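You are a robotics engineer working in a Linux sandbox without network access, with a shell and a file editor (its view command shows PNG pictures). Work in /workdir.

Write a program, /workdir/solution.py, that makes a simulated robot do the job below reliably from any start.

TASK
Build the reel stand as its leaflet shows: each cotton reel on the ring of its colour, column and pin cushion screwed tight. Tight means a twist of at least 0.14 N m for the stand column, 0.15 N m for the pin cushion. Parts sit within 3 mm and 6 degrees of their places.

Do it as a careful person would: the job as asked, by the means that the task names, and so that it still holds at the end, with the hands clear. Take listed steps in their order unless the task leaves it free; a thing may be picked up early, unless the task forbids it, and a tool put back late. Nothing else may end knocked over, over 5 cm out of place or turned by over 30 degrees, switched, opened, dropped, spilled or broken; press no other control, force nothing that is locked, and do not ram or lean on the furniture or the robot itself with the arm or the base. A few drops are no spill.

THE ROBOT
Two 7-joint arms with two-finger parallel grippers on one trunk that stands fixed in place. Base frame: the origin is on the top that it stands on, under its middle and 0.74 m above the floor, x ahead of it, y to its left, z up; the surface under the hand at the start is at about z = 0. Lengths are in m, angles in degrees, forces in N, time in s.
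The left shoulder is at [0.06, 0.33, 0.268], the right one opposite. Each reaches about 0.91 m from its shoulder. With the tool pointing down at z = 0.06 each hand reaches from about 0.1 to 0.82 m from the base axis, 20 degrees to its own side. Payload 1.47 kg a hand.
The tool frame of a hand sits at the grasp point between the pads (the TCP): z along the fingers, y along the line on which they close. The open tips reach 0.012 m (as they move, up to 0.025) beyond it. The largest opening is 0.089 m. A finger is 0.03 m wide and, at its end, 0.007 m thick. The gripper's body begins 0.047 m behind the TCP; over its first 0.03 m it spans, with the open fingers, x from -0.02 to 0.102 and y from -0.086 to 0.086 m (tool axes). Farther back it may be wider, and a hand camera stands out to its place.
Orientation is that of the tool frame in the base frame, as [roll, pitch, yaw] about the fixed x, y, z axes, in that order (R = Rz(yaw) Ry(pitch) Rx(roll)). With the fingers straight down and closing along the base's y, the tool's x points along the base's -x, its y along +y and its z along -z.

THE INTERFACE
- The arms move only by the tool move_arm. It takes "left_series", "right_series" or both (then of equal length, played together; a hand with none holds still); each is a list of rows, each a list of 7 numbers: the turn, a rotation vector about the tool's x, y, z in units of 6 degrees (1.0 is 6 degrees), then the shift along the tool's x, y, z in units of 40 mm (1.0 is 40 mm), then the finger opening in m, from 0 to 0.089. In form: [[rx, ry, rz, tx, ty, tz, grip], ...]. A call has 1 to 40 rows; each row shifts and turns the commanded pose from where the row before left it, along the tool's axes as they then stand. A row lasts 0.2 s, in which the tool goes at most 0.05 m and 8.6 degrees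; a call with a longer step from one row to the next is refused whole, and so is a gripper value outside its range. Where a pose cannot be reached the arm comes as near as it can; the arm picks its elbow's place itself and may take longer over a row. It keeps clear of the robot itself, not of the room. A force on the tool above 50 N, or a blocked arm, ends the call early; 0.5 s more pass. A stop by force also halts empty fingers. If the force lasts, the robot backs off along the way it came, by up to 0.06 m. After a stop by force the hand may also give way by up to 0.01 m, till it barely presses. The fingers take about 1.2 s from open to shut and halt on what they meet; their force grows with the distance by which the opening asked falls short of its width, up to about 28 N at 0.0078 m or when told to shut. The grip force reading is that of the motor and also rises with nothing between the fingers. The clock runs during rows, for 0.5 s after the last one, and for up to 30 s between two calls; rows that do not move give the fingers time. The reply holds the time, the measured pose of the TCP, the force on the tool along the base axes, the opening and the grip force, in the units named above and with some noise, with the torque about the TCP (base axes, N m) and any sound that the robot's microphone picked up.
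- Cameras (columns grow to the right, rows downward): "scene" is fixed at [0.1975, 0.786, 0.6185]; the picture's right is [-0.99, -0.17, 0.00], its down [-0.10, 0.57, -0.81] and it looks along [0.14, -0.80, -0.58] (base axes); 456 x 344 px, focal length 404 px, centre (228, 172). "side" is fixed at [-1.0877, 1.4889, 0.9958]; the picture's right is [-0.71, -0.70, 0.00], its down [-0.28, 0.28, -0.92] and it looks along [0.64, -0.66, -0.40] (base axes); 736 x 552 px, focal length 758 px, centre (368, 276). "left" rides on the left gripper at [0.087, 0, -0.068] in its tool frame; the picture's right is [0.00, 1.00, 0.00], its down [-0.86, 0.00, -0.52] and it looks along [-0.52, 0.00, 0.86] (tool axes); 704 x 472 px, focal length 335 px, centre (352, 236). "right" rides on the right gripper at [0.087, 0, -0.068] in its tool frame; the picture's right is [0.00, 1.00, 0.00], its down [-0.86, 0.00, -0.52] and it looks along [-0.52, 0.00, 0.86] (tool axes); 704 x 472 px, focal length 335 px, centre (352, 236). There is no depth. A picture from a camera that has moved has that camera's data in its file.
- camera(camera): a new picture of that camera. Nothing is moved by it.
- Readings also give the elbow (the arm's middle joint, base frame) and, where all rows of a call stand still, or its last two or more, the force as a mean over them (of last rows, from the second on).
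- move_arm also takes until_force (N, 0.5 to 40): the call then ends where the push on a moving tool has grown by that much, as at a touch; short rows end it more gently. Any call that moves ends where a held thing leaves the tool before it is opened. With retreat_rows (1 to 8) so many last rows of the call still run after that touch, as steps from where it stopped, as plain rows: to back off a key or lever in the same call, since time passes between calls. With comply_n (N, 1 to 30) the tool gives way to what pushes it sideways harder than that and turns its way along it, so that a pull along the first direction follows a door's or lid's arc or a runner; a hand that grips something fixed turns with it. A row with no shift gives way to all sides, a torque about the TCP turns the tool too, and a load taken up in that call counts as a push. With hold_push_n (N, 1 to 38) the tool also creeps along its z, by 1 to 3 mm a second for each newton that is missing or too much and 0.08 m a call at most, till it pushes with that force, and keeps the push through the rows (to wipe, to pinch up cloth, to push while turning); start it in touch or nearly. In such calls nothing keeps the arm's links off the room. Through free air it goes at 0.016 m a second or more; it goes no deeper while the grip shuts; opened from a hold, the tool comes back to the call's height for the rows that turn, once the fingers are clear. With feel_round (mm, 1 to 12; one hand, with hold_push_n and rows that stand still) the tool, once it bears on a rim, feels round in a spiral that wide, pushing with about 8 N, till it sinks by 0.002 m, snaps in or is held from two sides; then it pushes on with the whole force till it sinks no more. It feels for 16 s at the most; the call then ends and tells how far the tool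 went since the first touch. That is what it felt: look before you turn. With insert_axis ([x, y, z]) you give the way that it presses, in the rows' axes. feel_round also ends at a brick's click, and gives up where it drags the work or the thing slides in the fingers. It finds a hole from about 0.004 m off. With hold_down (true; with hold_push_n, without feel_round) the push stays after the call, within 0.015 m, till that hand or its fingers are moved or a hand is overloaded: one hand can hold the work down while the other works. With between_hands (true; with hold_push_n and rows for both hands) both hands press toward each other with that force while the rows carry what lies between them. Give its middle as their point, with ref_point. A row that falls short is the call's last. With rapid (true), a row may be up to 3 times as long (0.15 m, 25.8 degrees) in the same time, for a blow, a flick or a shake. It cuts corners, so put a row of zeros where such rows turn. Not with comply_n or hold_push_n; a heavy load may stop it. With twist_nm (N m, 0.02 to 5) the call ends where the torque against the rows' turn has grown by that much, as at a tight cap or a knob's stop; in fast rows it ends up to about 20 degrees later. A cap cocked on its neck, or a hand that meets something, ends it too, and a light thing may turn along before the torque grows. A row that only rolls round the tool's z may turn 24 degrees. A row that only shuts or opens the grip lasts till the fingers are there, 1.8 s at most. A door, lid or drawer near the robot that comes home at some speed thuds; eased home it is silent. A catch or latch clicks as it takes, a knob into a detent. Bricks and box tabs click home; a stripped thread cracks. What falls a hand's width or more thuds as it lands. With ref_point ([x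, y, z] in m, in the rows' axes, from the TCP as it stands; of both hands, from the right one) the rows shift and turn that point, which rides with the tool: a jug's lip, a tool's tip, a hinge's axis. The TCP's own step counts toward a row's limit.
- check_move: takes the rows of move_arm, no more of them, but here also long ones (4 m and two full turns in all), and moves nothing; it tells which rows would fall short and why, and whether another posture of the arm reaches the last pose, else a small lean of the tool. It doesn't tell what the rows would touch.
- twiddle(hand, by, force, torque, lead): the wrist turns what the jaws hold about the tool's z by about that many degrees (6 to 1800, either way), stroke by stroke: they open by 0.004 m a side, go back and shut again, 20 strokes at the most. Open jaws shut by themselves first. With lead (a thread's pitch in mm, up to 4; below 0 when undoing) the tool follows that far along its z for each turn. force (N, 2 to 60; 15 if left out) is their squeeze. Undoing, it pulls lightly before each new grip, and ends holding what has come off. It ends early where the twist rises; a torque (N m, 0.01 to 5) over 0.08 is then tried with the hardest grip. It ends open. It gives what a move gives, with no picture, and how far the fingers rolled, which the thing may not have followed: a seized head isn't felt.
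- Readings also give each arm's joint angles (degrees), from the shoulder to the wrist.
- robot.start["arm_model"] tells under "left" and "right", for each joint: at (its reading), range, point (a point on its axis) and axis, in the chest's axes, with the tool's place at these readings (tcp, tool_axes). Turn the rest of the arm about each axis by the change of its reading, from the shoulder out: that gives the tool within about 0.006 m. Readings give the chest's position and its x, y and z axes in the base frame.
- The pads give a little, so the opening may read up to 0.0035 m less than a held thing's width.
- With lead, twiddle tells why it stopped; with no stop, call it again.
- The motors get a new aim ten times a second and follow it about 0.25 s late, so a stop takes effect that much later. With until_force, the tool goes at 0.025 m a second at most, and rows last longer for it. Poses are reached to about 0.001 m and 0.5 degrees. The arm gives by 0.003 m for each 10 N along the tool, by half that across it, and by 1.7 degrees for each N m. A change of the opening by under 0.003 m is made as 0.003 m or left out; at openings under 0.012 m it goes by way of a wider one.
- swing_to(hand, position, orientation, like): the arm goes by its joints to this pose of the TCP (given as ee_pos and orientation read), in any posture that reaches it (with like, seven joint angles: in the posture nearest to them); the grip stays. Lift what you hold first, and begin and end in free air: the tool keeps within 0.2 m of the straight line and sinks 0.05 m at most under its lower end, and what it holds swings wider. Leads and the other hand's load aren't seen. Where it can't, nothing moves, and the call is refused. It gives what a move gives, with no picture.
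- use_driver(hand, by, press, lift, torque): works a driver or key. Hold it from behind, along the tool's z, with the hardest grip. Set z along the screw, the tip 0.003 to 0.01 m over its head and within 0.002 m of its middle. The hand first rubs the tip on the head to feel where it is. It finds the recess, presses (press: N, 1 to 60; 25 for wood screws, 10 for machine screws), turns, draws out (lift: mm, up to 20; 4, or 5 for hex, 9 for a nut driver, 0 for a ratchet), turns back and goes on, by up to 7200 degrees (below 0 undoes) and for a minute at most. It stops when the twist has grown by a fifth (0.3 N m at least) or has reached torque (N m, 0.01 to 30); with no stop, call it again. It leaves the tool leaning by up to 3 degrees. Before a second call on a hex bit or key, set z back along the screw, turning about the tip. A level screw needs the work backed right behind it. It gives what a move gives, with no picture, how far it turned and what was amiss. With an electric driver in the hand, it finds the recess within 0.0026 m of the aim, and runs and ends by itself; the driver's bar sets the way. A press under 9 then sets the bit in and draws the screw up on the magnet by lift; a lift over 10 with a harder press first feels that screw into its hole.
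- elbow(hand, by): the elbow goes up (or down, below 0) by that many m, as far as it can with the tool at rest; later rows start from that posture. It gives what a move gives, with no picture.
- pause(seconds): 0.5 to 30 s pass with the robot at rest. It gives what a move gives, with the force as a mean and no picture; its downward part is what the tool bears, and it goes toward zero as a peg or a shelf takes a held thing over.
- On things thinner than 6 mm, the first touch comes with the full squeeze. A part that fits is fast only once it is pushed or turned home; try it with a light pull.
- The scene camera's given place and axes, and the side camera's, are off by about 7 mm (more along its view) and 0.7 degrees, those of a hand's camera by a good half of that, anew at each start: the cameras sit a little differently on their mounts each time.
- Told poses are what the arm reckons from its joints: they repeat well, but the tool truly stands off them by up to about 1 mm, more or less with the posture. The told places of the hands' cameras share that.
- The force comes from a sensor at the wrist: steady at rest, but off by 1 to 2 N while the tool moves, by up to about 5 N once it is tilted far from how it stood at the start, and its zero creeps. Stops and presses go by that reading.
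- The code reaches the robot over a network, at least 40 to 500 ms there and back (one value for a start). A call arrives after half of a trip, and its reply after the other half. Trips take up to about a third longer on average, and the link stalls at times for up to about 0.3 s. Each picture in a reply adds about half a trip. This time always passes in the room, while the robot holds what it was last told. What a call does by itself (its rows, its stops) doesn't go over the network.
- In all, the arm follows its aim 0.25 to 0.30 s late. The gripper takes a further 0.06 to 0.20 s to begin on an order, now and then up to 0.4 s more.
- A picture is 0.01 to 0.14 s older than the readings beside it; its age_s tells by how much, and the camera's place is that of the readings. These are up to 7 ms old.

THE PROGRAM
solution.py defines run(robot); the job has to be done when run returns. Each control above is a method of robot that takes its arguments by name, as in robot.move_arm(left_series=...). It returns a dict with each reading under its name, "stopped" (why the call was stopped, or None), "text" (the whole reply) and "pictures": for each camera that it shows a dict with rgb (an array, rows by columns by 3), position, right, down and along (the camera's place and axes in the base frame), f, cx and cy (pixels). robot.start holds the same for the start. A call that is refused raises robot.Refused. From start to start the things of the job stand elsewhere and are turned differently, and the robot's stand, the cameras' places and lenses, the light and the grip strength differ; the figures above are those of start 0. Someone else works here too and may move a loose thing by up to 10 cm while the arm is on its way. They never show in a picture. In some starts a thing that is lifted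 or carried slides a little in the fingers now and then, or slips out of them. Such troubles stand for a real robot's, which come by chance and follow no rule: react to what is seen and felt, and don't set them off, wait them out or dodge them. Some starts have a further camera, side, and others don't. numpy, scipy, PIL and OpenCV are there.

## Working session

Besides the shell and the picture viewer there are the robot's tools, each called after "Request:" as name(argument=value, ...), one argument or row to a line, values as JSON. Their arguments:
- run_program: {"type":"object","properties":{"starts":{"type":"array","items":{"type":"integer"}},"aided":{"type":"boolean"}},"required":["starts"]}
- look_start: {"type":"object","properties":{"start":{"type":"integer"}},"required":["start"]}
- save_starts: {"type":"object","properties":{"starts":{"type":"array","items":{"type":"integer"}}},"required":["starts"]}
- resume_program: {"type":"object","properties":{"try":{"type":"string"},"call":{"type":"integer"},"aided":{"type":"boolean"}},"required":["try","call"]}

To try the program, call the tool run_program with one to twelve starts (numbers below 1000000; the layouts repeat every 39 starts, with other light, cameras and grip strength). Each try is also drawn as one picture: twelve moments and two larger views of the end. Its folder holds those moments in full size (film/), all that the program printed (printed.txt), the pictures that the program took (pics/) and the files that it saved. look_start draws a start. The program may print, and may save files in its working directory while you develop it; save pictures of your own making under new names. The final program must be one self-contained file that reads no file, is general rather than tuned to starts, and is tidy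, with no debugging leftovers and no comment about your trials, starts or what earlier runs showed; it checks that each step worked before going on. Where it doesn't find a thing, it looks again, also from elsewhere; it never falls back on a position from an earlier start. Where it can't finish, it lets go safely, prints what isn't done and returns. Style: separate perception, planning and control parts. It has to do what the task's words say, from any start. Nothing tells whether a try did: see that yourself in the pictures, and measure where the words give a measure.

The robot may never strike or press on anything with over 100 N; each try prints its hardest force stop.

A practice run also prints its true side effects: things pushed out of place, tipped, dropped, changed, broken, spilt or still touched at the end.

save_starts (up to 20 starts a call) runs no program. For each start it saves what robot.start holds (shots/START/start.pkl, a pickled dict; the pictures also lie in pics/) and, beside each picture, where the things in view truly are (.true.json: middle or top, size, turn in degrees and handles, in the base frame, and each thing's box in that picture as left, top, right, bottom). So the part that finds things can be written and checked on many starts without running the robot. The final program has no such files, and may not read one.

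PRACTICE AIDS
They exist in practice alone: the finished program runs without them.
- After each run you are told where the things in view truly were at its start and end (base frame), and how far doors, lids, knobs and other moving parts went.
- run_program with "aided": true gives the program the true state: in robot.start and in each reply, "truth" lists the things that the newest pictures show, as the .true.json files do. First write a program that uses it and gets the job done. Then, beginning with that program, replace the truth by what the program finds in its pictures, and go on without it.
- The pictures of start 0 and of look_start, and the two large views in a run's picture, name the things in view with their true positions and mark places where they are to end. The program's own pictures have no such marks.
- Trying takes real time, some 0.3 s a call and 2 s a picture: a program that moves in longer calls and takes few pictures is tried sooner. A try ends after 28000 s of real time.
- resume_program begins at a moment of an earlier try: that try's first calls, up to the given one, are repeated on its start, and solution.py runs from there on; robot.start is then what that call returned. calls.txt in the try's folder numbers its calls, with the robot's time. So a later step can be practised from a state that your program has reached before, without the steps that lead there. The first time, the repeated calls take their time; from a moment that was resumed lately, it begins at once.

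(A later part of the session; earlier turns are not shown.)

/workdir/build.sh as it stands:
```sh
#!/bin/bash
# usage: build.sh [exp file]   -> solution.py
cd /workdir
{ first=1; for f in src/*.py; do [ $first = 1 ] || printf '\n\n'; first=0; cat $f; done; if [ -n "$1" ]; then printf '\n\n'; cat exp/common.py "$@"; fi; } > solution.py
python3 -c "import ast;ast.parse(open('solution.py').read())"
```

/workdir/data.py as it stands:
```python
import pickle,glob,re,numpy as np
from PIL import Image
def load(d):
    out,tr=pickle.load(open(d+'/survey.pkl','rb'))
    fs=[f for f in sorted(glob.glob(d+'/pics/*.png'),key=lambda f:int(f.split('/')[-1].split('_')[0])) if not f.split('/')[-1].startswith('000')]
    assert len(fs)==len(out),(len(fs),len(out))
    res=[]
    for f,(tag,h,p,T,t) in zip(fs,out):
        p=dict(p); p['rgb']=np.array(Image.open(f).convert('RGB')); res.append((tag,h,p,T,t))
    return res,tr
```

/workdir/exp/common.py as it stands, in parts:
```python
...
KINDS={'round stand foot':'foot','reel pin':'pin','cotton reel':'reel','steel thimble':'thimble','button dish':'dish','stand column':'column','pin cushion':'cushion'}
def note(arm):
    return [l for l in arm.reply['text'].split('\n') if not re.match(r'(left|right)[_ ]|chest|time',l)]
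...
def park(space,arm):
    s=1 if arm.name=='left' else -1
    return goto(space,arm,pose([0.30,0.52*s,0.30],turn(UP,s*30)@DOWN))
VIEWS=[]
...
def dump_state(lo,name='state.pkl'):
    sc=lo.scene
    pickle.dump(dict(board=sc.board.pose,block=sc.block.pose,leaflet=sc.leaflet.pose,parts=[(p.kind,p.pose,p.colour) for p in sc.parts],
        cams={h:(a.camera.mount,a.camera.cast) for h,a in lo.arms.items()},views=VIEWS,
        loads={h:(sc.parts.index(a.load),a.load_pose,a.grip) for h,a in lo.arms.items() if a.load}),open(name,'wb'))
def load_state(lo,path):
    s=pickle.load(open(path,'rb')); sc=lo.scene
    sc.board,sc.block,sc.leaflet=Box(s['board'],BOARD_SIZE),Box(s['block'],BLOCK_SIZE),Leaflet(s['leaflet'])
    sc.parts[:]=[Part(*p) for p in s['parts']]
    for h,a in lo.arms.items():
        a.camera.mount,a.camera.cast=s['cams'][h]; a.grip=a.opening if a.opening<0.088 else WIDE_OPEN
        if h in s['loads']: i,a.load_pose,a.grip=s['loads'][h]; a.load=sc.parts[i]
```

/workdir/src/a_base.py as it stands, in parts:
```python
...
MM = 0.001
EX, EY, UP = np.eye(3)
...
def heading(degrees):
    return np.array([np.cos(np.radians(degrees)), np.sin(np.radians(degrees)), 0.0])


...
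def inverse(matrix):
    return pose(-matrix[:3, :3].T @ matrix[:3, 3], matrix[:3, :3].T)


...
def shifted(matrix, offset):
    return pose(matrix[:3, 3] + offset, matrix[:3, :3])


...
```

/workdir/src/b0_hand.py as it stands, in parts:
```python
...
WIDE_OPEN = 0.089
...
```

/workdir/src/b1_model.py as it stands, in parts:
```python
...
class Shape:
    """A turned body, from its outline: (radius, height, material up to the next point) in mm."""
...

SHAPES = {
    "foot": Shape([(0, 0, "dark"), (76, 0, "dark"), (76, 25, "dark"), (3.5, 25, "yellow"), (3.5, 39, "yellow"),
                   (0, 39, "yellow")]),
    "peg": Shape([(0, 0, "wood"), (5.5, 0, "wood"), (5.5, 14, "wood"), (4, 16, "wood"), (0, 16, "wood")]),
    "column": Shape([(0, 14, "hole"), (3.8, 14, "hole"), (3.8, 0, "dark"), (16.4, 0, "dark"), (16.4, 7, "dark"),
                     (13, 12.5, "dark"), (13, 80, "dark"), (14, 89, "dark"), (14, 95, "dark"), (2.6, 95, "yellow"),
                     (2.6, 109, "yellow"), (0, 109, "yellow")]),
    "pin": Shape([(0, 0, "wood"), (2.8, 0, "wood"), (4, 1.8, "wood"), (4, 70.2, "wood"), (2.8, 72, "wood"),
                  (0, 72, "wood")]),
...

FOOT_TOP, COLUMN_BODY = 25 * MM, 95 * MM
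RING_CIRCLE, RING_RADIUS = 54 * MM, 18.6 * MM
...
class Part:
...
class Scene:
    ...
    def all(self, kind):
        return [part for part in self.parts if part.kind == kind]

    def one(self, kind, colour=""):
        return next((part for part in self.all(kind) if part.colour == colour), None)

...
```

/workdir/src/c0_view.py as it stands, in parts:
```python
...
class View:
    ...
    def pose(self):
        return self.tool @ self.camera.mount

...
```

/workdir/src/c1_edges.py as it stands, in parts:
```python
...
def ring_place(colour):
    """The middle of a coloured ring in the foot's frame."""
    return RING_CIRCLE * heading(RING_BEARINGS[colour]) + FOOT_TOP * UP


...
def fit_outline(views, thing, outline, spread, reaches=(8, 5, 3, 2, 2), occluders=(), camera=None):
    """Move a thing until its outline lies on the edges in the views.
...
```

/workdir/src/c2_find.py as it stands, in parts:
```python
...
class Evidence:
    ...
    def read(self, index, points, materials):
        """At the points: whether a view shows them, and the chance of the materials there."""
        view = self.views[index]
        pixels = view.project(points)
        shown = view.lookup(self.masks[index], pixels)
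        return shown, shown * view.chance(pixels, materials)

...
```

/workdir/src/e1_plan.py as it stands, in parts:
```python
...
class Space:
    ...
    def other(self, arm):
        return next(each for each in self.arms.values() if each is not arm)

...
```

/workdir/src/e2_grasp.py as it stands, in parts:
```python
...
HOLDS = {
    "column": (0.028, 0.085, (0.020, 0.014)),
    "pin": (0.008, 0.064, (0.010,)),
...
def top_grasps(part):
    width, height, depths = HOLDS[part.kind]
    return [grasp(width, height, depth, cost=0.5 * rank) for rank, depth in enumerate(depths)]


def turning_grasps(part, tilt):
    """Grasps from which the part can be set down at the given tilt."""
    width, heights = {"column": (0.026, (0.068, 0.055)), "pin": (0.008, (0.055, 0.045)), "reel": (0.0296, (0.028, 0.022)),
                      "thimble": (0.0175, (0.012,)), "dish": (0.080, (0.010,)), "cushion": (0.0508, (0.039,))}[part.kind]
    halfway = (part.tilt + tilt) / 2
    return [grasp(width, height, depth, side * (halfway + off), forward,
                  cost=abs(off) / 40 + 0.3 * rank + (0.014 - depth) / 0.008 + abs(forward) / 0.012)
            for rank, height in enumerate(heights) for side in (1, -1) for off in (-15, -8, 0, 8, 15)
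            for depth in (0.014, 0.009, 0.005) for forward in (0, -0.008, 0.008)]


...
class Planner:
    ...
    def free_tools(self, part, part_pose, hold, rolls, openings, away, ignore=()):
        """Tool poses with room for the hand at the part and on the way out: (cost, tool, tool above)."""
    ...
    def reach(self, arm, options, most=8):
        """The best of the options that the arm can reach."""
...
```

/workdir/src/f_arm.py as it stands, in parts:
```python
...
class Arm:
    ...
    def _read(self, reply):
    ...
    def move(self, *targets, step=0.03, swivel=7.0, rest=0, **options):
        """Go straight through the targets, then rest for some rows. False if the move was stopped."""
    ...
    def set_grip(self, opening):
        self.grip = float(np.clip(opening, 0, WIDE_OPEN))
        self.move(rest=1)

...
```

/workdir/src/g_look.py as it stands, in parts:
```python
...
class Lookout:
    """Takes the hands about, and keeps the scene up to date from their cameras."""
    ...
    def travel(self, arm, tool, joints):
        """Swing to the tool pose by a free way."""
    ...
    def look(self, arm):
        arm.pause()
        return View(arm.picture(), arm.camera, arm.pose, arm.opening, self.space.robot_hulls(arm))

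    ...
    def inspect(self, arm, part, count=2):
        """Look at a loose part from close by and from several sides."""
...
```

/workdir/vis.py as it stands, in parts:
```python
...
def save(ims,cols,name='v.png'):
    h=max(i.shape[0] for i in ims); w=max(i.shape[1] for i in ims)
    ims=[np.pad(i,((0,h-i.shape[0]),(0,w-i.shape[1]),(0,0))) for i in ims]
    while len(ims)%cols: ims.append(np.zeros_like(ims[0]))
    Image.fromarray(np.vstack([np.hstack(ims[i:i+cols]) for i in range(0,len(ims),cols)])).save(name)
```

View /workdir/v.png

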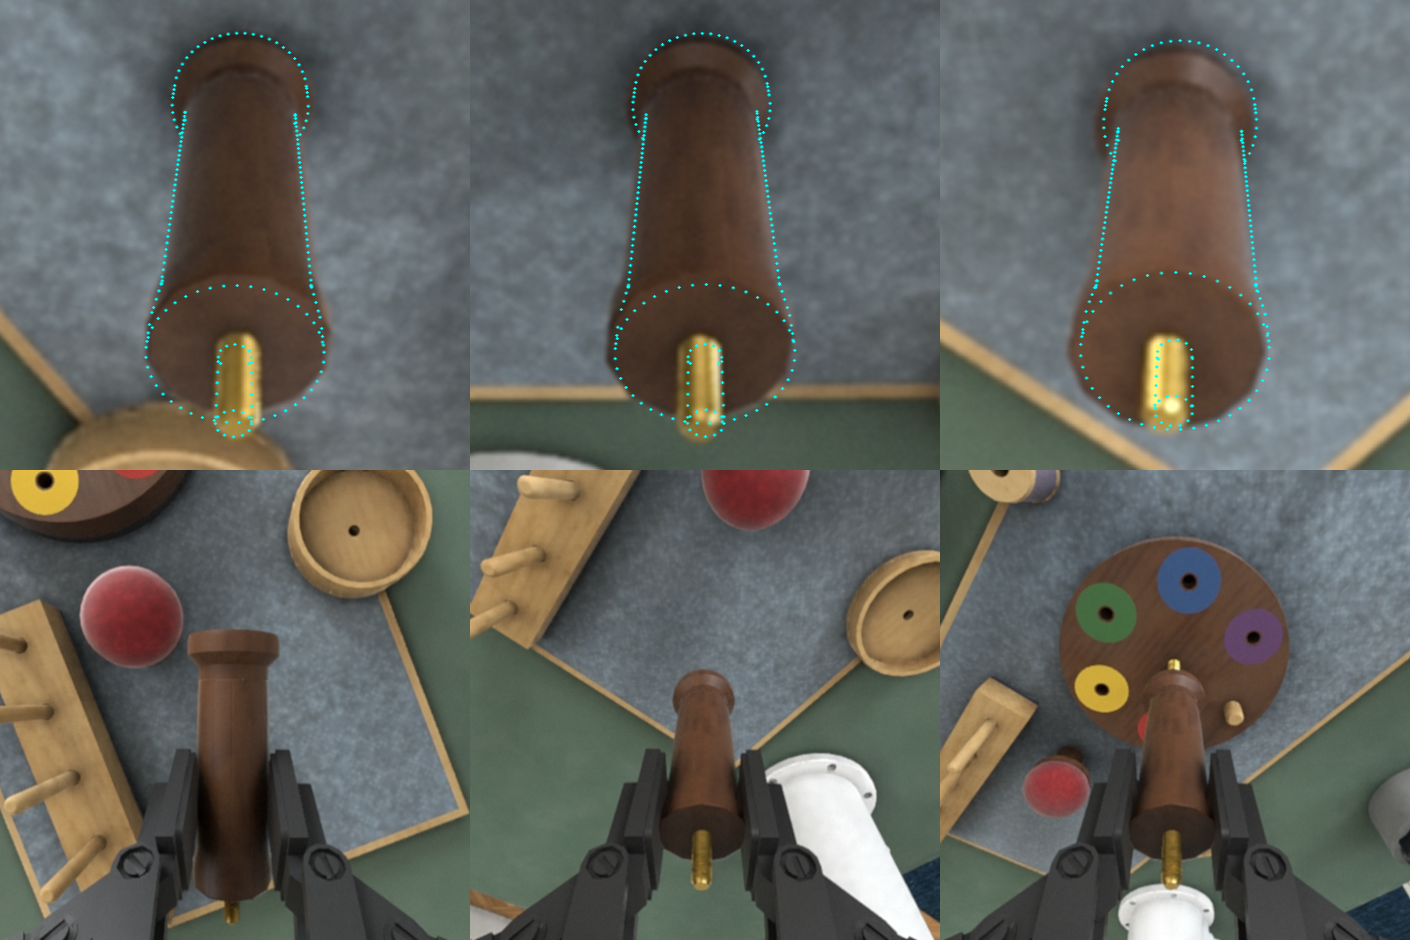

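Request:
resume_program(
  try="008_start7",
  call=111,
  aided=true,
)

```text
start 7: the program ran to its end; ended at 380 s after 22 calls; force stops 0; side effects: none; picture: runs/009_start7/film.png
truly, at the start (base frame, m): round stand foot middle [0.296, 0.035, 0.03], turned -89.0 degrees; reel pin middle [0.366, 0.321, 0.049], turned -89.0 degrees; cotton reel middle [0.258, -0.324, 0.022], turned -63.0 degrees; reel pin middle [0.367, 0.281, 0.049], turned -89.0 degrees; cotton reel middle [0.438, -0.3, 0.022], turned 116.0 degrees; reel pin middle [0.368, 0.241, 0.049], turned -89.0 degrees; cotton reel middle [0.167, -0.204, 0.031], turned 68.0 degrees; reel pin middle [0.368, 0.201, 0.049], turned -89.0 degrees; cotton reel middle [0.422, -0.11, 0.031], turned 133.0 degrees; reel pin middle [0.369, 0.161, 0.049], turned -89.0 degrees; cotton reel middle [0.426, 0.004, 0.031], turned 61.0 degrees; steel thimble middle [0.306, -0.123, 0.02], turned -86.0 degrees; button dish middle [0.162, 0.16, 0.019], turned 89.0 degrees; stand column middle [0.277, 0.26, 0.025], turned 160.0 degrees; pin cushion middle [0.301, 0.174, 0.038], turned -144.0 degrees; reel stand leaflet middle [0.566, 0.026, 0.133], turned -91.0 degrees
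truly, at the end (base frame, m): round stand foot middle [0.296, 0.035, 0.03], turned -89.0 degrees; reel pin middle [0.366, 0.321, 0.049], turned -89.0 degrees; cotton reel middle [0.258, -0.324, 0.022], turned -63.0 degrees; reel pin middle [0.367, 0.281, 0.049], turned -89.0 degrees; cotton reel middle [0.438, -0.3, 0.022], turned 116.0 degrees; reel pin middle [0.368, 0.241, 0.049], turned -89.0 degrees; cotton reel middle [0.167, -0.204, 0.031], turned 68.0 degrees; reel pin middle [0.368, 0.201, 0.049], turned -89.0 degrees; cotton reel middle [0.422, -0.11, 0.031], turned 133.0 degrees; reel pin middle [0.369, 0.161, 0.049], turned -89.0 degrees; cotton reel middle [0.426, 0.004, 0.031], turned 61.0 degrees; steel thimble middle [0.306, -0.123, 0.02], turned -86.0 degrees; button dish middle [0.162, 0.16, 0.019], turned 89.0 degrees; stand column middle [0.296, 0.035, 0.09], turned -17.0 degrees; pin cushion middle [0.301, 0.174, 0.038], turned -144.0 degrees; reel stand board middle [0.296, 0.035, 0.005], turned -89.0 degrees
touch t 215.0 p [0.2963 0.0343 0.1301] err [0. 0. 0.] F [ 0.9 -3.   0. ] T [ 0.12 -0.03 -0.02] g 0.0292 28.0 ["stopped in row 18 (left hand): the force on the tool changed by as much as was asked; the commanded pose now lies on the row's line, as far along as the tool got"]
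   h [ 0.3 -0.7  3.2] [([0.296, 0.035, 0.03], -89.0, 0), ([0.296, 0.035, 0.095], -19.0, 0)]
p t 216.4 p [0.2963 0.0343 0.1301] err [0. 0. 0.] F [ 0.8 -2.9 -0.1] T [ 0.12 -0.03 -0.02] g 0.0292 28.2 []
   h [ 0.3 -0.7  3.2] [([0.296, 0.035, 0.03], -89.0, 0), ([0.296, 0.035, 0.095], -19.0, 0)]
push t 218.9 p [0.2964 0.0343 0.1301] err [0. 0. 0.] F [-1.3 -0.6  6.7] T [ 0.14 -0.01 -0.04] g 0.0292 27.4 []
   h [ 0.4 -0.7  3.2] [([0.296, 0.035, 0.03], -89.0, 0), ([0.296, 0.035, 0.095], -19.0, 0)]
tw t 247.8 p [0.2961 0.0351 0.129 ] err [0. 0. 0.] F [0.  0.1 0.8] T [-0.01  0.    0.  ] g 0.0437 0.1 ['fingers rolled: 360.0', 'strokes: 4']
   h [0.1 0.1 2.1] [([0.296, 0.035, 0.03], -89.0, 0), ([0.296, 0.035, 0.093], -18.0, 0)]
tw t 279.2 p [0.2958 0.0349 0.1274] err [0. 0. 0.] F [0.3 0.1 0.9] T [-0.01  0.03 -0.01] g 0.0437 0.1 ['fingers rolled: 360.0', 'strokes: 4']
   h [-0.2 -0.1  0.5] [([0.296, 0.035, 0.03], -89.0, 0), ([0.296, 0.035, 0.092], -18.0, 0)]
tw t 310.8 p [0.2958 0.0346 0.1261] err [0. 0. 0.] F [0.3 0.2 1.3] T [-0.03  0.04 -0.01] g 0.0437 0.1 ['fingers rolled: 360.0', 'strokes: 4']
   h [-0.2 -0.4 -0.8] [([0.296, 0.035, 0.03], -89.0, 0), ([0.296, 0.035, 0.091], -17.0, 0)]
tw t 349.4 p [0.2956 0.0353 0.1249] err [0. 0. 0.] F [0.3 0.2 1. ] T [-0.02  0.05  0.  ] g 0.0437 0.0 ['fingers rolled: 332.0', 'strokes: 5', 'stopped: the twist at the wrist rose to the torque asked for']
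   h [-0.4  0.3 -2. ] [([0.296, 0.035, 0.03], -89.0, 0), ([0.296, 0.035, 0.09], -13.0, 0)]
tw t 363.9 p [0.2956 0.0353 0.1248] err [0. 0. 0.] F [0.5 0.3 1.2] T [-0.03  0.08  0.  ] g 0.0437 0.1 ['fingers rolled: 1.0', 'strokes: 2', 'stopped: the twist at the wrist rose to the torque asked for']
   h [-0.4  0.3 -2.1] [([0.296, 0.035, 0.03], -89.0, 0), ([0.296, 0.035, 0.09], -16.0, 0)]
tw t 378.4 p [0.2955 0.0353 0.1247] err [0. 0. 0.] F [0.3 0.  0.7] T [0.01 0.04 0.  ] g 0.0437 0.1 ['fingers rolled: 1.0', 'strokes: 2', 'stopped: the twist at the wrist rose to the torque asked for']
   h [-0.5  0.3 -2.2] [([0.296, 0.035, 0.03], -89.0, 0), ([0.296, 0.035, 0.09], -17.0, 0)]
```

```bash
cd /workdir
cat runs/009_start7/calls.txt | tail -24 | head -30
cat > exp/e5.py <<'EOF'
def run(robot):
    lo=Lookout(robot); sc=lo.scene; pl=lo.planner; L,R=lo.arms['left'],lo.arms['right']
    load_state(lo,'/workdir/runs/008_start7/state.pkl')
    for tq in (0.25,0.3,0.4,0.5,0.7,1.0):
        L._read(robot.twiddle(hand='left',by=60,force=20,torque=tq,lead=1.25)); L.aim=L.pose
        r=robot.camera(camera='left')
        print(tq,note(L),L.stopped,[ (t['centre'],t['yaw'],t['tilt']) for t in r['truth'] if t['name'] in('stand column','round stand foot')])
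    print([k for k in L.reply])
EOF
./build.sh exp/e5.py
```

```text
110 208.9 s pause
111 209.2 s camera
112 210.5 s move_arm
113 215.0 s move_arm
114 216.4 s pause
115 218.9 s move_arm
116 247.8 s twiddle
117 249.2 s pause
118 249.5 s camera
119 279.2 s twiddle
120 280.5 s pause
121 280.9 s camera
122 310.8 s twiddle
123 312.2 s pause
124 312.5 s camera
125 349.4 s twiddle
126 350.7 s pause
127 351.1 s camera
128 363.9 s twiddle
129 365.3 s pause
130 365.6 s camera
131 378.4 s twiddle
132 379.8 s pause
133 380.1 s camera
```

Request:
resume_program(
  try="009_start7",
  call=133,
  aided=true,
)

```text
start 7: the program ran to its end; ended at 455 s after 12 calls; force stops 0; side effects: none; picture: runs/010_start7/film.png
truly, at the start (base frame, m): round stand foot middle [0.296, 0.035, 0.03], turned -89.0 degrees; reel pin middle [0.366, 0.321, 0.049], turned -89.0 degrees; cotton reel middle [0.258, -0.324, 0.022], turned -63.0 degrees; reel pin middle [0.367, 0.281, 0.049], turned -89.0 degrees; cotton reel middle [0.438, -0.3, 0.022], turned 116.0 degrees; reel pin middle [0.368, 0.241, 0.049], turned -89.0 degrees; cotton reel middle [0.167, -0.204, 0.031], turned 68.0 degrees; reel pin middle [0.368, 0.201, 0.049], turned -89.0 degrees; cotton reel middle [0.422, -0.11, 0.031], turned 133.0 degrees; reel pin middle [0.369, 0.161, 0.049], turned -89.0 degrees; cotton reel middle [0.426, 0.004, 0.031], turned 61.0 degrees; steel thimble middle [0.306, -0.123, 0.02], turned -86.0 degrees; button dish middle [0.162, 0.16, 0.019], turned 89.0 degrees; stand column middle [0.277, 0.26, 0.025], turned 160.0 degrees; pin cushion middle [0.301, 0.174, 0.038], turned -144.0 degrees; reel stand leaflet middle [0.566, 0.026, 0.133], turned -91.0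 degrees
truly, at the end (base frame, m): round stand foot middle [0.295, 0.035, 0.03], turned -92.0 degrees; reel pin middle [0.366, 0.321, 0.049], turned -89.0 degrees; cotton reel middle [0.258, -0.324, 0.022], turned -63.0 degrees; reel pin middle [0.367, 0.281, 0.049], turned -89.0 degrees; cotton reel middle [0.438, -0.3, 0.022], turned 116.0 degrees; reel pin middle [0.368, 0.241, 0.049], turned -89.0 degrees; cotton reel middle [0.167, -0.204, 0.031], turned 68.0 degrees; reel pin middle [0.368, 0.201, 0.049], turned -89.0 degrees; cotton reel middle [0.422, -0.11, 0.031], turned 133.0 degrees; reel pin middle [0.369, 0.161, 0.049], turned -89.0 degrees; cotton reel middle [0.426, 0.004, 0.031], turned 61.0 degrees; steel thimble middle [0.306, -0.123, 0.02], turned -86.0 degrees; button dish middle [0.162, 0.16, 0.019], turned 89.0 degrees; stand column middle [0.295, 0.035, 0.09], turned -21.0 degrees; pin cushion middle [0.301, 0.174, 0.038], turned -144.0 degrees; reel stand board middle [0.296, 0.035, 0.005], turned -89.0 degrees
0.25 ['fingers rolled: 1.0', 'strokes: 2', 'stopped: the twist at the wrist rose to the torque asked for'] the twist at the wrist rose to the torque asked for [([0.296, 0.035, 0.03], -89.0, 0), ([0.296, 0.035, 0.09], -18.0, 0)]
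0.3 ['fingers rolled: 7.0', 'strokes: 2', 'stopped: the twist at the wrist rose to the torque asked for'] the twist at the wrist rose to the torque asked for [([0.296, 0.035, 0.03], -89.0, 0), ([0.296, 0.035, 0.09], -15.0, 0)]
0.4 ['fingers rolled: 1.0', 'strokes: 2', 'stopped: the twist at the wrist rose to the torque asked for'] the twist at the wrist rose to the torque asked for [([0.296, 0.035, 0.03], -89.0, 0), ([0.296, 0.035, 0.09], -16.0, 0)]
0.5 ['fingers rolled: 60.0', 'strokes: 1'] None [([0.296, 0.035, 0.03], -89.0, 0), ([0.296, 0.035, 0.09], -19.0, 0)]
0.7 ['fingers rolled: 60.0', 'strokes: 1'] None [([0.296, 0.035, 0.03], -90.0, 0), ([0.296, 0.035, 0.09], -19.0, 0)]
1.0 ['fingers rolled: 60.0', 'strokes: 1'] None [([0.295, 0.035, 0.03], -92.0, 0), ([0.295, 0.035, 0.09], -21.0, 0)]
['stopped', 'text', 'time', 'left_ee_pos', 'left_orientation', 'left_ft_force', 'left_mean force', 'left_wrist_torque', 'left_opening', 'left_finger_force', 'left_joint angles', 'left_elbow', 'right_ee_pos', 'right_orientation', 'right_ft_force', 'right_mean force', 'right_wrist_torque', 'right_opening', 'right_finger_force', 'right_joint angles', 'right_elbow', 'chest position', 'chest axes', 'fingers rolled', 'strokes', 'truth', 'pictures']
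```

```bash
cd /workdir
python3 - <<'EOF'
s=open('src/b1_model.py').read()
a=s.index('SHAPES = {'); b=s.index('    "pin": Shape')
s=s[:a]+'''SHAPES = {
    "foot": Shape([(0, 0, "dark"), (76, 0, "dark"), (76, 26, "dark"), (4, 26, "yellow"), (4, 39, "yellow"),
                   (0, 39, "yellow")]),
    "peg": Shape([(0, 0, "wood"), (5.5, 0, "wood"), (5.5, 13, "wood"), (4, 15, "wood"), (0, 15, "wood")]),
    "column": Shape([(0, 14, "hole"), (4, 14, "hole"), (4, 0, "dark"), (16.7, 0, "dark"), (16.7, 7, "dark"),
                     (13.7, 12.5, "dark"), (13.7, 80, "dark"), (14.7, 89, "dark"), (14.7, 95, "dark"), (3, 95, "yellow"),
                     (3, 107.5, "yellow"), (1.8, 109, "yellow"), (0, 109, "yellow")]),
'''+s[b:]
s=s.replace("FOOT_TOP, COLUMN_BODY = 25 * MM","FOOT_TOP, COLUMN_BODY = 26 * MM")
open('src/b1_model.py','w').write(s)
s=open('src/e2_grasp.py').read()
s=s.replace('"column": (0.028, 0.085','"column": (0.0294, 0.085').replace('{"column": (0.026,','{"column": (0.029,')
open('src/e2_grasp.py','w').write(s)
EOF
cat > exp/e6.py <<'EOF'
def tru(r,name,near):
    ts=[t for t in r['truth'] if KINDS.get(t['name'])==name]
    return min(((t['centre'],t['tilt']) for t in ts),key=lambda t:np.linalg.norm(t[0]-near),default=None)
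def do(lo,arm,part,seatfn,entry,over):
    sc,pl=lo.scene,lo.planner; foot=sc.one('foot'); print('=====',part.name)
    lo.park(lo.space.other(arm))
    if part.kind!='pin': print('inspect',lo.inspect(arm,part),part.pose[:3,3],round(part.tilt,1))
    g=top_grasps(part)[0]
    r=pl.reach(arm,pl.free_tools(part,pose(part.pose[:3,3]),g,range(0,360,15),(g.width,g.opening),0.06*UP))
    lo.travel(arm,r.above,r.joints); v=lo.look(arm); part.pose=pose(part.pose[:3,3])
    f=fit_outline([v],part,turned_edges,[3,3,0.2,0.3,0.3,0],occluders=[p for p in sc.parts if p is not part]+[sc.block]); d=f.pose[:3,3]-part.pose[:3,3]; part.pose=f.pose
    print('hover',round(f.support,2),d*1000); T=shifted(r.tool,d)
    arm.grip=g.opening; arm.move(shifted(T,0.03*UP),rest=3); arm.move(T,step=0.005,until_force=8)
    arm.set_grip(0); print('grip',arm.opening,arm.force,(arm.pose-T)[:3,3]*1000); arm.load,arm.load_pose=part,inverse(arm.pose)@part.pose
    arm.move(shifted(T,0.01*UP),step=0.005); print('lift',arm.force); arm.move(shifted(T,0.07*UP))
    r=pl.reach(arm,pl.free_tools(part,seatfn(),g,range(0,360,15),(g.width,g.width+0.008),(entry+0.015)*UP,[p for p in sc.parts if np.linalg.norm((p.pose-seatfn())[:2,3])<0.01 or p is foot]))
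    print('cost',r.cost); lo.travel(arm,r.above,r.joints); v=lo.look(arm); part.pose=arm.pose@arm.load_pose
    f=fit_outline([v],part,turned_edges,[2,1,2,2,4,0]); print(' inhand',round(f.support,2),(inverse(arm.pose)@f.pose-arm.load_pose)[:3,3]*1000,(inverse(arm.pose)@f.pose-arm.load_pose)[:2,2]*57)
    f=fit_outline([v],foot,foot_edges,[3,3,0.3,0.1,0.1,2],occluders=sc.parts[1:]); print(' foot',round(f.support,2),f.count,(f.pose-foot.pose)[:3,3]*1000); foot.pose=f.pose
    T=shifted(arm.aim,seatfn()[:3,3]-part.pose[:3,3])
    def s(tag): print(' ',tag,((arm.pose-T)[:3,3]*1000).round(1),arm.force,[n[:150] for n in note(arm)])
    arm.move(shifted(T,(entry+0.005)*UP),rest=2); arm.move(shifted(T,-over*UP),step=0.0015,until_force=6); s('touch')
    if arm.pose[2,3]-T[2,3]>entry-0.003 and entry>0.01: arm.move(rest=6,hold_push_n=10,feel_round=4); s('feel')
    arm.move(rest=10,hold_push_n=8); s('push8')
    if part.kind=='cushion':
        for k in range(3):
            arm._read(arm.robot.twiddle(hand=arm.name,by=1080,force=20,torque=0.25,lead=1.0)); arm.aim=arm.pose; s('tw')
            if k and arm.stopped: break
    else: arm.move(rest=10,hold_push_n=20); s('push20'); arm.move(rest=8,hold_push_n=2)
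    arm.set_grip(g.width+0.01); arm.load=None; part.pose=seatfn(); arm.move(shifted(arm.aim,0.07*UP)); arm.set_grip(WIDE_OPEN); lo.look(arm)
    print(' truth',tru(arm.robot.camera(camera=arm.name),part.kind,part.middle),part.middle); VIEWS.append(VIEWS[-1])
def run(robot):
    lo=Lookout(robot); sc=lo.scene; L,R=lo.arms['left'],lo.arms['right']
    load_state(lo,'/workdir/runs/008_start7/state.pkl'); col=L.load; L.load=None; foot=sc.one('foot'); foot.pose[2,3]=0.0092; L.grip=0.0437
    col.pose=foot.pose@pose(FOOT_TOP*UP); L.move(shifted(L.aim,0.08*UP)); L.set_grip(WIDE_OPEN)
    sc.parts.append(Part('peg',foot.pose@pose(RING_CIRCLE*heading(180)+FOOT_TOP*UP)))
    try:
        for pin,c in zip(sc.all('pin')[:2],('green','blue')): do(lo,L,pin,lambda:foot.pose@pose(ring_place(c)-0.02*UP),0.02,0.008)
        for c in ('green','blue'): do(lo,R,sc.one('reel',c),lambda:foot.pose@pose(ring_place(c)),0.054,0.004)
        do(lo,R,sc.one('thimble'),lambda:foot.pose@pose(RING_CIRCLE*heading(180)+FOOT_TOP*UP),0.015,0.004)
        do(lo,L,sc.one('dish'),lambda:foot.pose@pose((FOOT_TOP+COLUMN_BODY)*UP),0.014,0.004)
        do(lo,L,sc.one('cushion'),lambda:foot.pose@pose((FOOT_TOP+COLUMN_BODY+0.004)*UP),0.010,0.004)
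    finally: dump_state(lo)
EOF
./build.sh exp/e6.py
```

```text
(no output)
```

Request:
resume_program(
  try="009_start7",
  call=133,
  aided=true,
)

```text
start 7: the program crashed; ended at 479 s after 54 calls; force stops 0; side effects: none; picture: runs/011_start7/film.png
truly, at the start (base frame, m): round stand foot middle [0.296, 0.035, 0.03], turned -89.0 degrees; reel pin middle [0.366, 0.321, 0.049], turned -89.0 degrees; cotton reel middle [0.258, -0.324, 0.022], turned -63.0 degrees; reel pin middle [0.367, 0.281, 0.049], turned -89.0 degrees; cotton reel middle [0.438, -0.3, 0.022], turned 116.0 degrees; reel pin middle [0.368, 0.241, 0.049], turned -89.0 degrees; cotton reel middle [0.167, -0.204, 0.031], turned 68.0 degrees; reel pin middle [0.368, 0.201, 0.049], turned -89.0 degrees; cotton reel middle [0.422, -0.11, 0.031], turned 133.0 degrees; reel pin middle [0.369, 0.161, 0.049], turned -89.0 degrees; cotton reel middle [0.426, 0.004, 0.031], turned 61.0 degrees; steel thimble middle [0.306, -0.123, 0.02], turned -86.0 degrees; button dish middle [0.162, 0.16, 0.019], turned 89.0 degrees; stand column middle [0.277, 0.26, 0.025], turned 160.0 degrees; pin cushion middle [0.301, 0.174, 0.038], turned -144.0 degrees; reel stand leaflet middle [0.566, 0.026, 0.133], turned -91.0 degrees
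truly, at the end (base frame, m): round stand foot middle [0.296, 0.035, 0.03], turned -89.0 degrees; reel pin middle [0.366, 0.321, 0.049], turned -89.0 degrees; cotton reel middle [0.258, -0.324, 0.022], turned -63.0 degrees; reel pin middle [0.367, 0.281, 0.049], turned -89.0 degrees; cotton reel middle [0.438, -0.3, 0.022], turned 116.0 degrees; reel pin middle [0.367, 0.241, 0.049], turned -89.0 degrees; cotton reel middle [0.167, -0.204, 0.031], turned 68.0 degrees; reel pin middle [0.324, -0.012, 0.053], turned -96.0 degrees; cotton reel middle [0.422, -0.11, 0.031], turned 133.0 degrees; reel pin middle [0.35, 0.036, 0.053], turned -63.0 degrees; cotton reel middle [0.426, 0.004, 0.031], turned 61.0 degrees; steel thimble middle [0.306, -0.123, 0.02], turned -86.0 degrees; button dish middle [0.162, 0.16, 0.019], turned 89.0 degrees; stand column middle [0.296, 0.035, 0.09], turned -17.0 degrees; pin cushion middle [0.301, 0.174, 0.038], turned -144.0 degrees; reel stand board middle [0.296, 0.035, 0.005], turned -89.0 degrees
===== pin
hover 0.38 [-0.7117  0.9684  0.0023]
grip 0.008 [0.4 0.6 1. ] [ 0.0705 -0.1736  0.2254]
lift [0.5 0.5 0.8]
cost 0.03250380540821225
 inhand 0.67 [ 0.0367  0.2463 -0.4451] [-0.3148 -0.3501]
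 foot 0.85 137 [-0.9148  0.0144  0.1786]
  touch [ 0.4 -0.2  2.3] [0.6 0.5 1.3] ["stopped in row 19 (left hand): the force on the tool changed by as much as was asked; the commanded pose now lies on the row's line, as far along as t"]
  push8 [ 1.  -0.8  2.4] [0.2 2.1 8.5] []
  push20 [ 3.1 -2.2 -6.6] [-0.3  2.7 16.4] []
 truth ([0.35, 0.036, 0.053], 0) [0.349  0.0357 0.0513]
===== pin
hover 0.33 [-1.5854  0.8626  0.0031]
grip 0.008 [0.1 0.2 1.1] [0.2968 0.0338 0.5246]
lift [0.  0.2 0.9]
cost 0.020195447054537186
 inhand 0.84 [ 0.2639 -0.2602 -0.2809] [-1.0133  0.0338]
 foot 0.91 116 [0.4128 0.6033 0.1747]
  touch [ 0.3 -0.5  1.4] [0.3 0.3 1.3] ["stopped in row 19 (left hand): the force on the tool changed by as much as was asked; the commanded pose now lies on the row's line, as far along as t"]
  push8 [ 0.7 -1.   1.3] [-0.2  2.2  8.6] []
  push20 [ 2.5 -3.  -7.7] [-0.9  1.3 16.4] []
 truth ([0.324, -0.012, 0.053], 0) [ 0.3231 -0.0109  0.0515]
===== green reel
inspect (0.0, 0.5457466596379066) [ 0.1668 -0.2042  0.0108] 0.6
Traceback (most recent call last):
  File "solution.py", line 1629, in run
    for c in ('green','blue'): do(lo,R,sc.one('reel',c),lambda:foot.pose@pose(ring_place(c)),0.054,0.004)
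                               ~~^^^^^^^^^^^^^^^^^^^^^^^^^^^^^^^^^^^^^^^^^^^^^^^^^^^^^^^^^^^^^^^^^^^^^^^^
  File "solution.py", line 1600, in do
    lo.travel(arm,r.above,r.joints); v=lo.look(arm); part.pose=pose(part.pose[:3,3])
                  ^^^^^^^
AttributeError: 'NoneType' object has no attribute 'above'
```

```bash
cd /workdir && cat $(ls -d runs/* | tail -1)/printed.txt | cut -c1-260
```

```text
===== pin
hover 0.38 [-0.7117  0.9684  0.0023]
grip 0.008 [0.4 0.6 1. ] [ 0.0705 -0.1736  0.2254]
lift [0.5 0.5 0.8]
cost 0.03250380540821225
 inhand 0.67 [ 0.0367  0.2463 -0.4451] [-0.3148 -0.3501]
 foot 0.85 137 [-0.9148  0.0144  0.1786]
  touch [ 0.4 -0.2  2.3] [0.6 0.5 1.3] ["stopped in row 19 (left hand): the force on the tool changed by as much as was asked; the commanded pose now lies on the row's line, as far along as t"]
  push8 [ 1.  -0.8  2.4] [0.2 2.1 8.5] []
  push20 [ 3.1 -2.2 -6.6] [-0.3  2.7 16.4] []
 truth ([0.35, 0.036, 0.053], 0) [0.349  0.0357 0.0513]
===== pin
hover 0.33 [-1.5854  0.8626  0.0031]
grip 0.008 [0.1 0.2 1.1] [0.2968 0.0338 0.5246]
lift [0.  0.2 0.9]
cost 0.020195447054537186
 inhand 0.84 [ 0.2639 -0.2602 -0.2809] [-1.0133  0.0338]
 foot 0.91 116 [0.4128 0.6033 0.1747]
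  touch [ 0.3 -0.5  1.4] [0.3 0.3 1.3] ["stopped in row 19 (left hand): the force on the tool changed by as much as was asked; the commanded pose now lies on the row's line, as far along as t"]
  push8 [ 0.7 -1.   1.3] [-0.2  2.2  8.6] []
  push20 [ 2.5 -3.  -7.7] [-0.9  1.3 16.4] []
 truth ([0.324, -0.012, 0.053], 0) [ 0.3231 -0.0109  0.0515]
===== green reel
inspect (0.0, 0.5457466596379066) [ 0.1668 -0.2042  0.0108] 0.6
Traceback (most recent call last):
  File "solution.py", line 1629, in run
    for c in ('green','blue'): do(lo,R,sc.one('reel',c),lambda:foot.pose@pose(ring_place(c)),0.054,0.004)
                               ~~^^^^^^^^^^^^^^^^^^^^^^^^^^^^^^^^^^^^^^^^^^^^^^^^^^^^^^^^^^^^^^^^^^^^^^^^
  File "solution.py", line 1600, in do
    lo.travel(arm,r.above,r.joints); v=lo.look(arm); part.pose=pose(part.pose[:3,3])
                  ^^^^^^^
AttributeError: 'NoneType' object has no attribute 'above'
```

```bash
cd /workdir
tail -2 runs/011_start7/calls.txt; python3 -c "
from lib import *
fs=sorted(glob.glob('runs/011_start7/pics/*.png'))[-10:]
print(fs)
save([np.array(Image.open(fs[i]).convert('RGB')) for i in (0,1,-2,-1)],2)
"
python3 - <<'EOF'
s=open('/workdir/exp/e6.py').read()
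a=s.index('def run(')
s=s[:a]+'''def run(robot):
    lo=Lookout(robot); sc=lo.scene; L,R=lo.arms['left'],lo.arms['right']
    load_state(lo,'/workdir/runs/011_start7/state.pkl'); foot=sc.one('foot')
    for a,job in ((R,lambda a:do(lo,a,sc.one('reel','blue'),lambda:foot.pose@pose(ring_place('blue')),0.054,0.004)),
      (L,lambda a:do(lo,a,sc.one('reel','green'),lambda:foot.pose@pose(ring_place('green')),0.054,0.004)),
      (R,lambda a:do(lo,a,sc.one('thimble'),lambda:foot.pose@pose(RING_CIRCLE*heading(180)+FOOT_TOP*UP),0.015,0.004)),
      (R,lambda a:do(lo,a,sc.one('dish'),lambda:foot.pose@pose((FOOT_TOP+COLUMN_BODY)*UP),0.014,0.004)),
      (L,lambda a:do(lo,a,sc.one('cushion'),lambda:foot.pose@pose((FOOT_TOP+COLUMN_BODY+0.004)*UP),0.010,0.004))):
        try: job(a)
        except (AttributeError,Setback) as e: print('FAIL',e)
    dump_state(lo)
'''
s=s.replace("else: arm.move(rest=10,hold_push_n=20); s('push20'); arm.move(rest=8,hold_push_n=2)","else: arm.move(rest=6,hold_push_n=13); s('push13')")
open('/workdir/exp/e6.py','w').write(s)
EOF
./build.sh exp/e6.py
```

```text
186 478.7 s pause
187 479.1 s camera
['runs/011_start7/pics/173_left.png', 'runs/011_start7/pics/181_left.png', 'runs/011_start7/pics/193_left.png', 'runs/011_start7/pics/194_left.png', 'runs/011_start7/pics/197_left.png', 'runs/011_start7/pics/206_left.png', 'runs/011_start7/pics/217_left.png', 'runs/011_start7/pics/218_left.png', 'runs/011_start7/pics/223_right.png', 'runs/011_start7/pics/226_right.png']
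```

View /workdir/v.png

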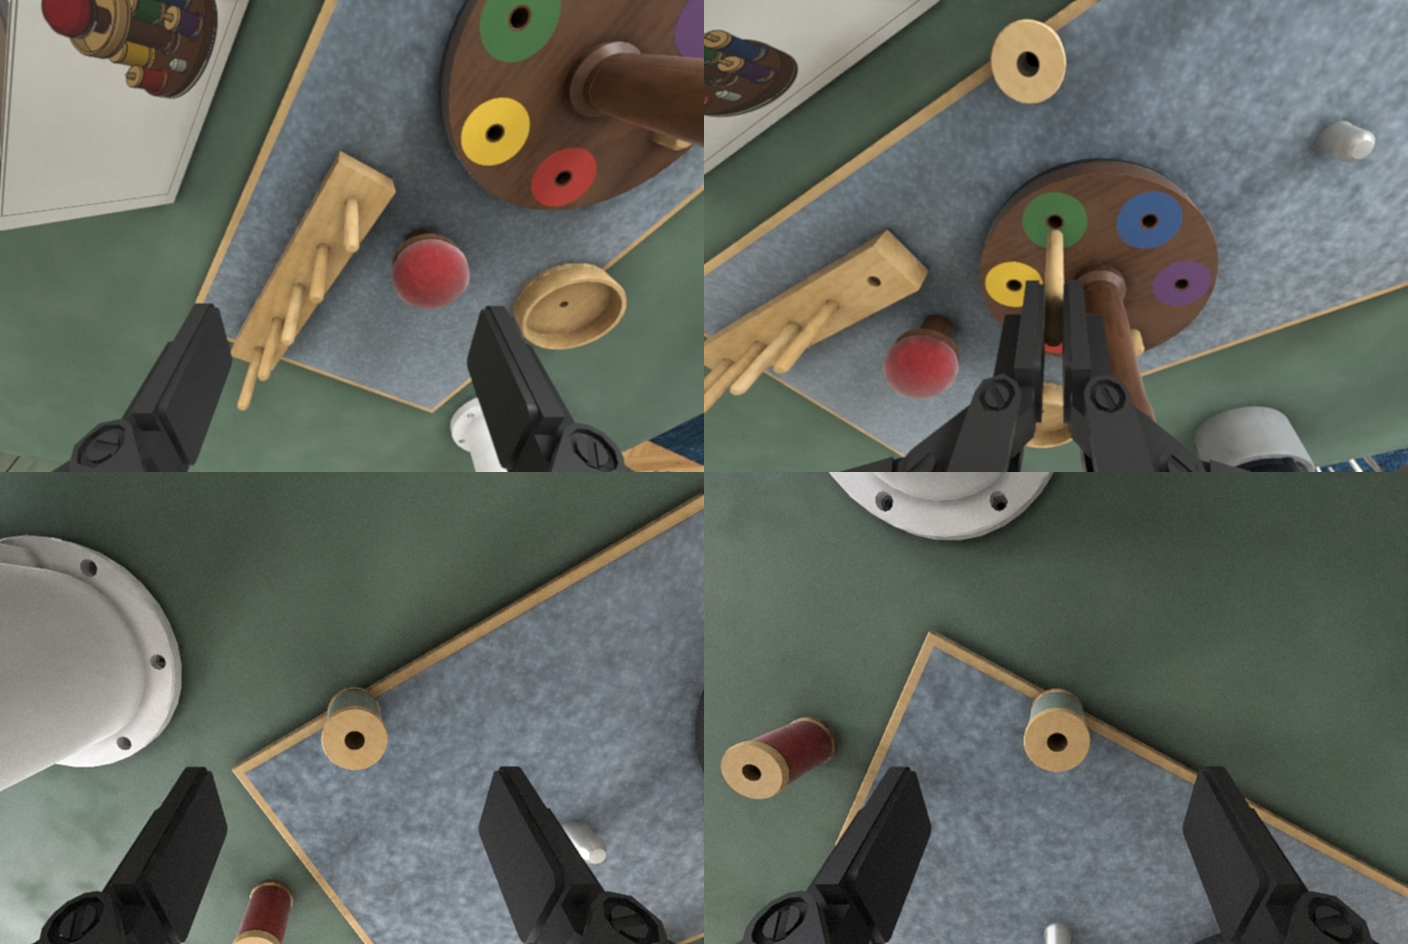

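Request:
resume_program(
  try="011_start7",
  call=187,
  aided=true,
)

```text
start 7: the program ran to its end; ended at 850 s after 109 calls; force stops 0; side effects: none; picture: runs/012_start7/film.png
truly, at the start (base frame, m): round stand foot middle [0.296, 0.035, 0.03], turned -89.0 degrees; reel pin middle [0.366, 0.321, 0.049], turned -89.0 degrees; cotton reel middle [0.258, -0.324, 0.022], turned -63.0 degrees; reel pin middle [0.367, 0.281, 0.049], turned -89.0 degrees; cotton reel middle [0.438, -0.3, 0.022], turned 116.0 degrees; reel pin middle [0.368, 0.241, 0.049], turned -89.0 degrees; cotton reel middle [0.167, -0.204, 0.031], turned 68.0 degrees; reel pin middle [0.368, 0.201, 0.049], turned -89.0 degrees; cotton reel middle [0.422, -0.11, 0.031], turned 133.0 degrees; reel pin middle [0.369, 0.161, 0.049], turned -89.0 degrees; cotton reel middle [0.426, 0.004, 0.031], turned 61.0 degrees; steel thimble middle [0.306, -0.123, 0.02], turned -86.0 degrees; button dish middle [0.162, 0.16, 0.019], turned 89.0 degrees; stand column middle [0.277, 0.26, 0.025], turned 160.0 degrees; pin cushion middle [0.301, 0.174, 0.038], turned -144.0 degrees; reel stand leaflet middle [0.566, 0.026, 0.133], turned -91.0 degrees
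truly, at the end (base frame, m): round stand foot middle [0.297, 0.035, 0.03], turned -97.0 degrees; reel pin middle [0.366, 0.321, 0.049], turned -89.0 degrees; cotton reel middle [0.258, -0.324, 0.022], turned -63.0 degrees; reel pin middle [0.367, 0.281, 0.049], turned -89.0 degrees; cotton reel middle [0.438, -0.3, 0.022], turned 116.0 degrees; reel pin middle [0.367, 0.241, 0.049], turned -89.0 degrees; cotton reel middle [0.167, -0.204, 0.031], turned 68.0 degrees; reel pin middle [0.318, -0.014, 0.053], turned -109.0 degrees; cotton reel middle [0.319, -0.013, 0.057], turned 148.0 degrees; reel pin middle [0.35, 0.029, 0.053], turned -71.0 degrees; cotton reel middle [0.427, 0.004, 0.031], turned 61.0 degrees; steel thimble middle [0.243, 0.041, 0.046], turned 113.0 degrees; button dish middle [0.162, 0.16, 0.019], turned 89.0 degrees; stand column middle [0.297, 0.035, 0.09], turned -27.0 degrees; pin cushion middle [0.297, 0.035, 0.161], turned -153.0 degrees; reel stand board middle [0.296, 0.035, 0.005], turned -89.0 degrees
0.48 [-0.3482  0.0846  0.294 ] [-0.4081 -0.1519]
 foot 0.99 108 [ 0.505  -0.692   0.1249]
  touch [-0.2  0.6  0.3] [-0.1 -0.3  0.4] ["stopped in row 2 (right hand): the force on the tool changed by as much as was asked; the commanded pose now lies on the row's line, as far along as t"]
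  push8 [0.2 0.8 0.2] [-1.6 -1.   7.7] []
  push13 [ 1.   1.2 -1.4] [-4.1 -3.7 14.6] []
 truth ([0.325, -0.011, 0.057], 0) [ 0.3236 -0.0115  0.0576]
===== green reel
inspect (0.0, 0.5353643535574656) [ 0.1808 -0.2005  0.0141] 19.8
FAIL there is no free way for the arm
===== thimble
inspect (0.27978305223573474, 0.22981529903968537) [ 0.311  -0.1256  0.0107] 19.5
hover 0.21 [-1.2705  1.3106 -0.0023]
grip 0.0189 [ 0.1 -0.1  0.2] [0.0008 0.3692 0.4129]
lift [ 0.  -0.3 -0.4]
cost 1.5510233564599591
 inhand 0.3 [ 2.0264 -0.5548  1.5871] [-0.3086  1.3795]
 foot 0.8 103 [0.5214 0.0415 0.2018]
  touch [-0.   0.  15.7] [ 0.2 -0.4 -0.2] ["stopped in row 7 (right hand): the force on the tool changed by as much as was asked; the commanded pose now lies on the row's line, as far along as t"]
  feel [-2.1 -1.2  0.8] [ 0.2 -0.4  0.7] ['the right tool went since the first touch: [-0.0027, -0.0018, -0.0147]', 'stopped in row 6 (right hand): it sank and bears again, or is held from two sides; the commanded pose is now the measured one']
  push8 [-1.8 -0.2  0.2] [ 0.1 -2.9  6.3] []
  push13 [-1.9  0.3 -0.9] [-2.  -4.4 12.5] []
 truth ([0.243, 0.035, 0.046], 0) [0.2424 0.0339 0.0469]
===== dish
inspect (0.7978714652727745, 0.6689060426642472) [0.1622 0.1594 0.0296] 179.3
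FAIL the arm refused a swing
===== cushion
inspect (0.811262857392989, 0.6768104411203982) [0.3018 0.1739 0.011 ] 1.9
hover 0.68 [-1.122  -0.5683  0.0199]
grip 0.0496 [-0.2  0.5  0.8] [ 0.0544 -0.0007  0.3541]
lift [-0.1  0.6  0.3]
cost 0.01714619944004332
 inhand 0.43 [0.0081 0.1711 0.1808] [-0.3651 -0.8428]
 foot 0.96 145 [-0.4341  0.3729  0.1252]
  touch [-0.7 -1.   5.1] [-0.9  0.3  0.8] ["stopped in row 10 (left hand): the force on the tool changed by as much as was asked; the commanded pose now lies on the row's line, as far along as t"]
  push8 [-0.5 -1.   5. ] [-4.3  0.9  8.3] []
  tw [ 0.1 -0.7  2.5] [-0.2  0.6  0.6] ['fingers rolled: 1010.0', 'strokes: 7']
  tw [0.  0.4 2.1] [0.  0.6 0.7] ['fingers rolled: 890.0', 'strokes: 6']
  tw [0.3 0.4 0.8] [0.  1.  0.9] ['fingers rolled: 257.0', 'strokes: 4', 'stopped: the twist at the wrist rose to the torque asked for']
 truth ([0.297, 0.035, 0.161], 0) [0.2961 0.035  0.1635]
```

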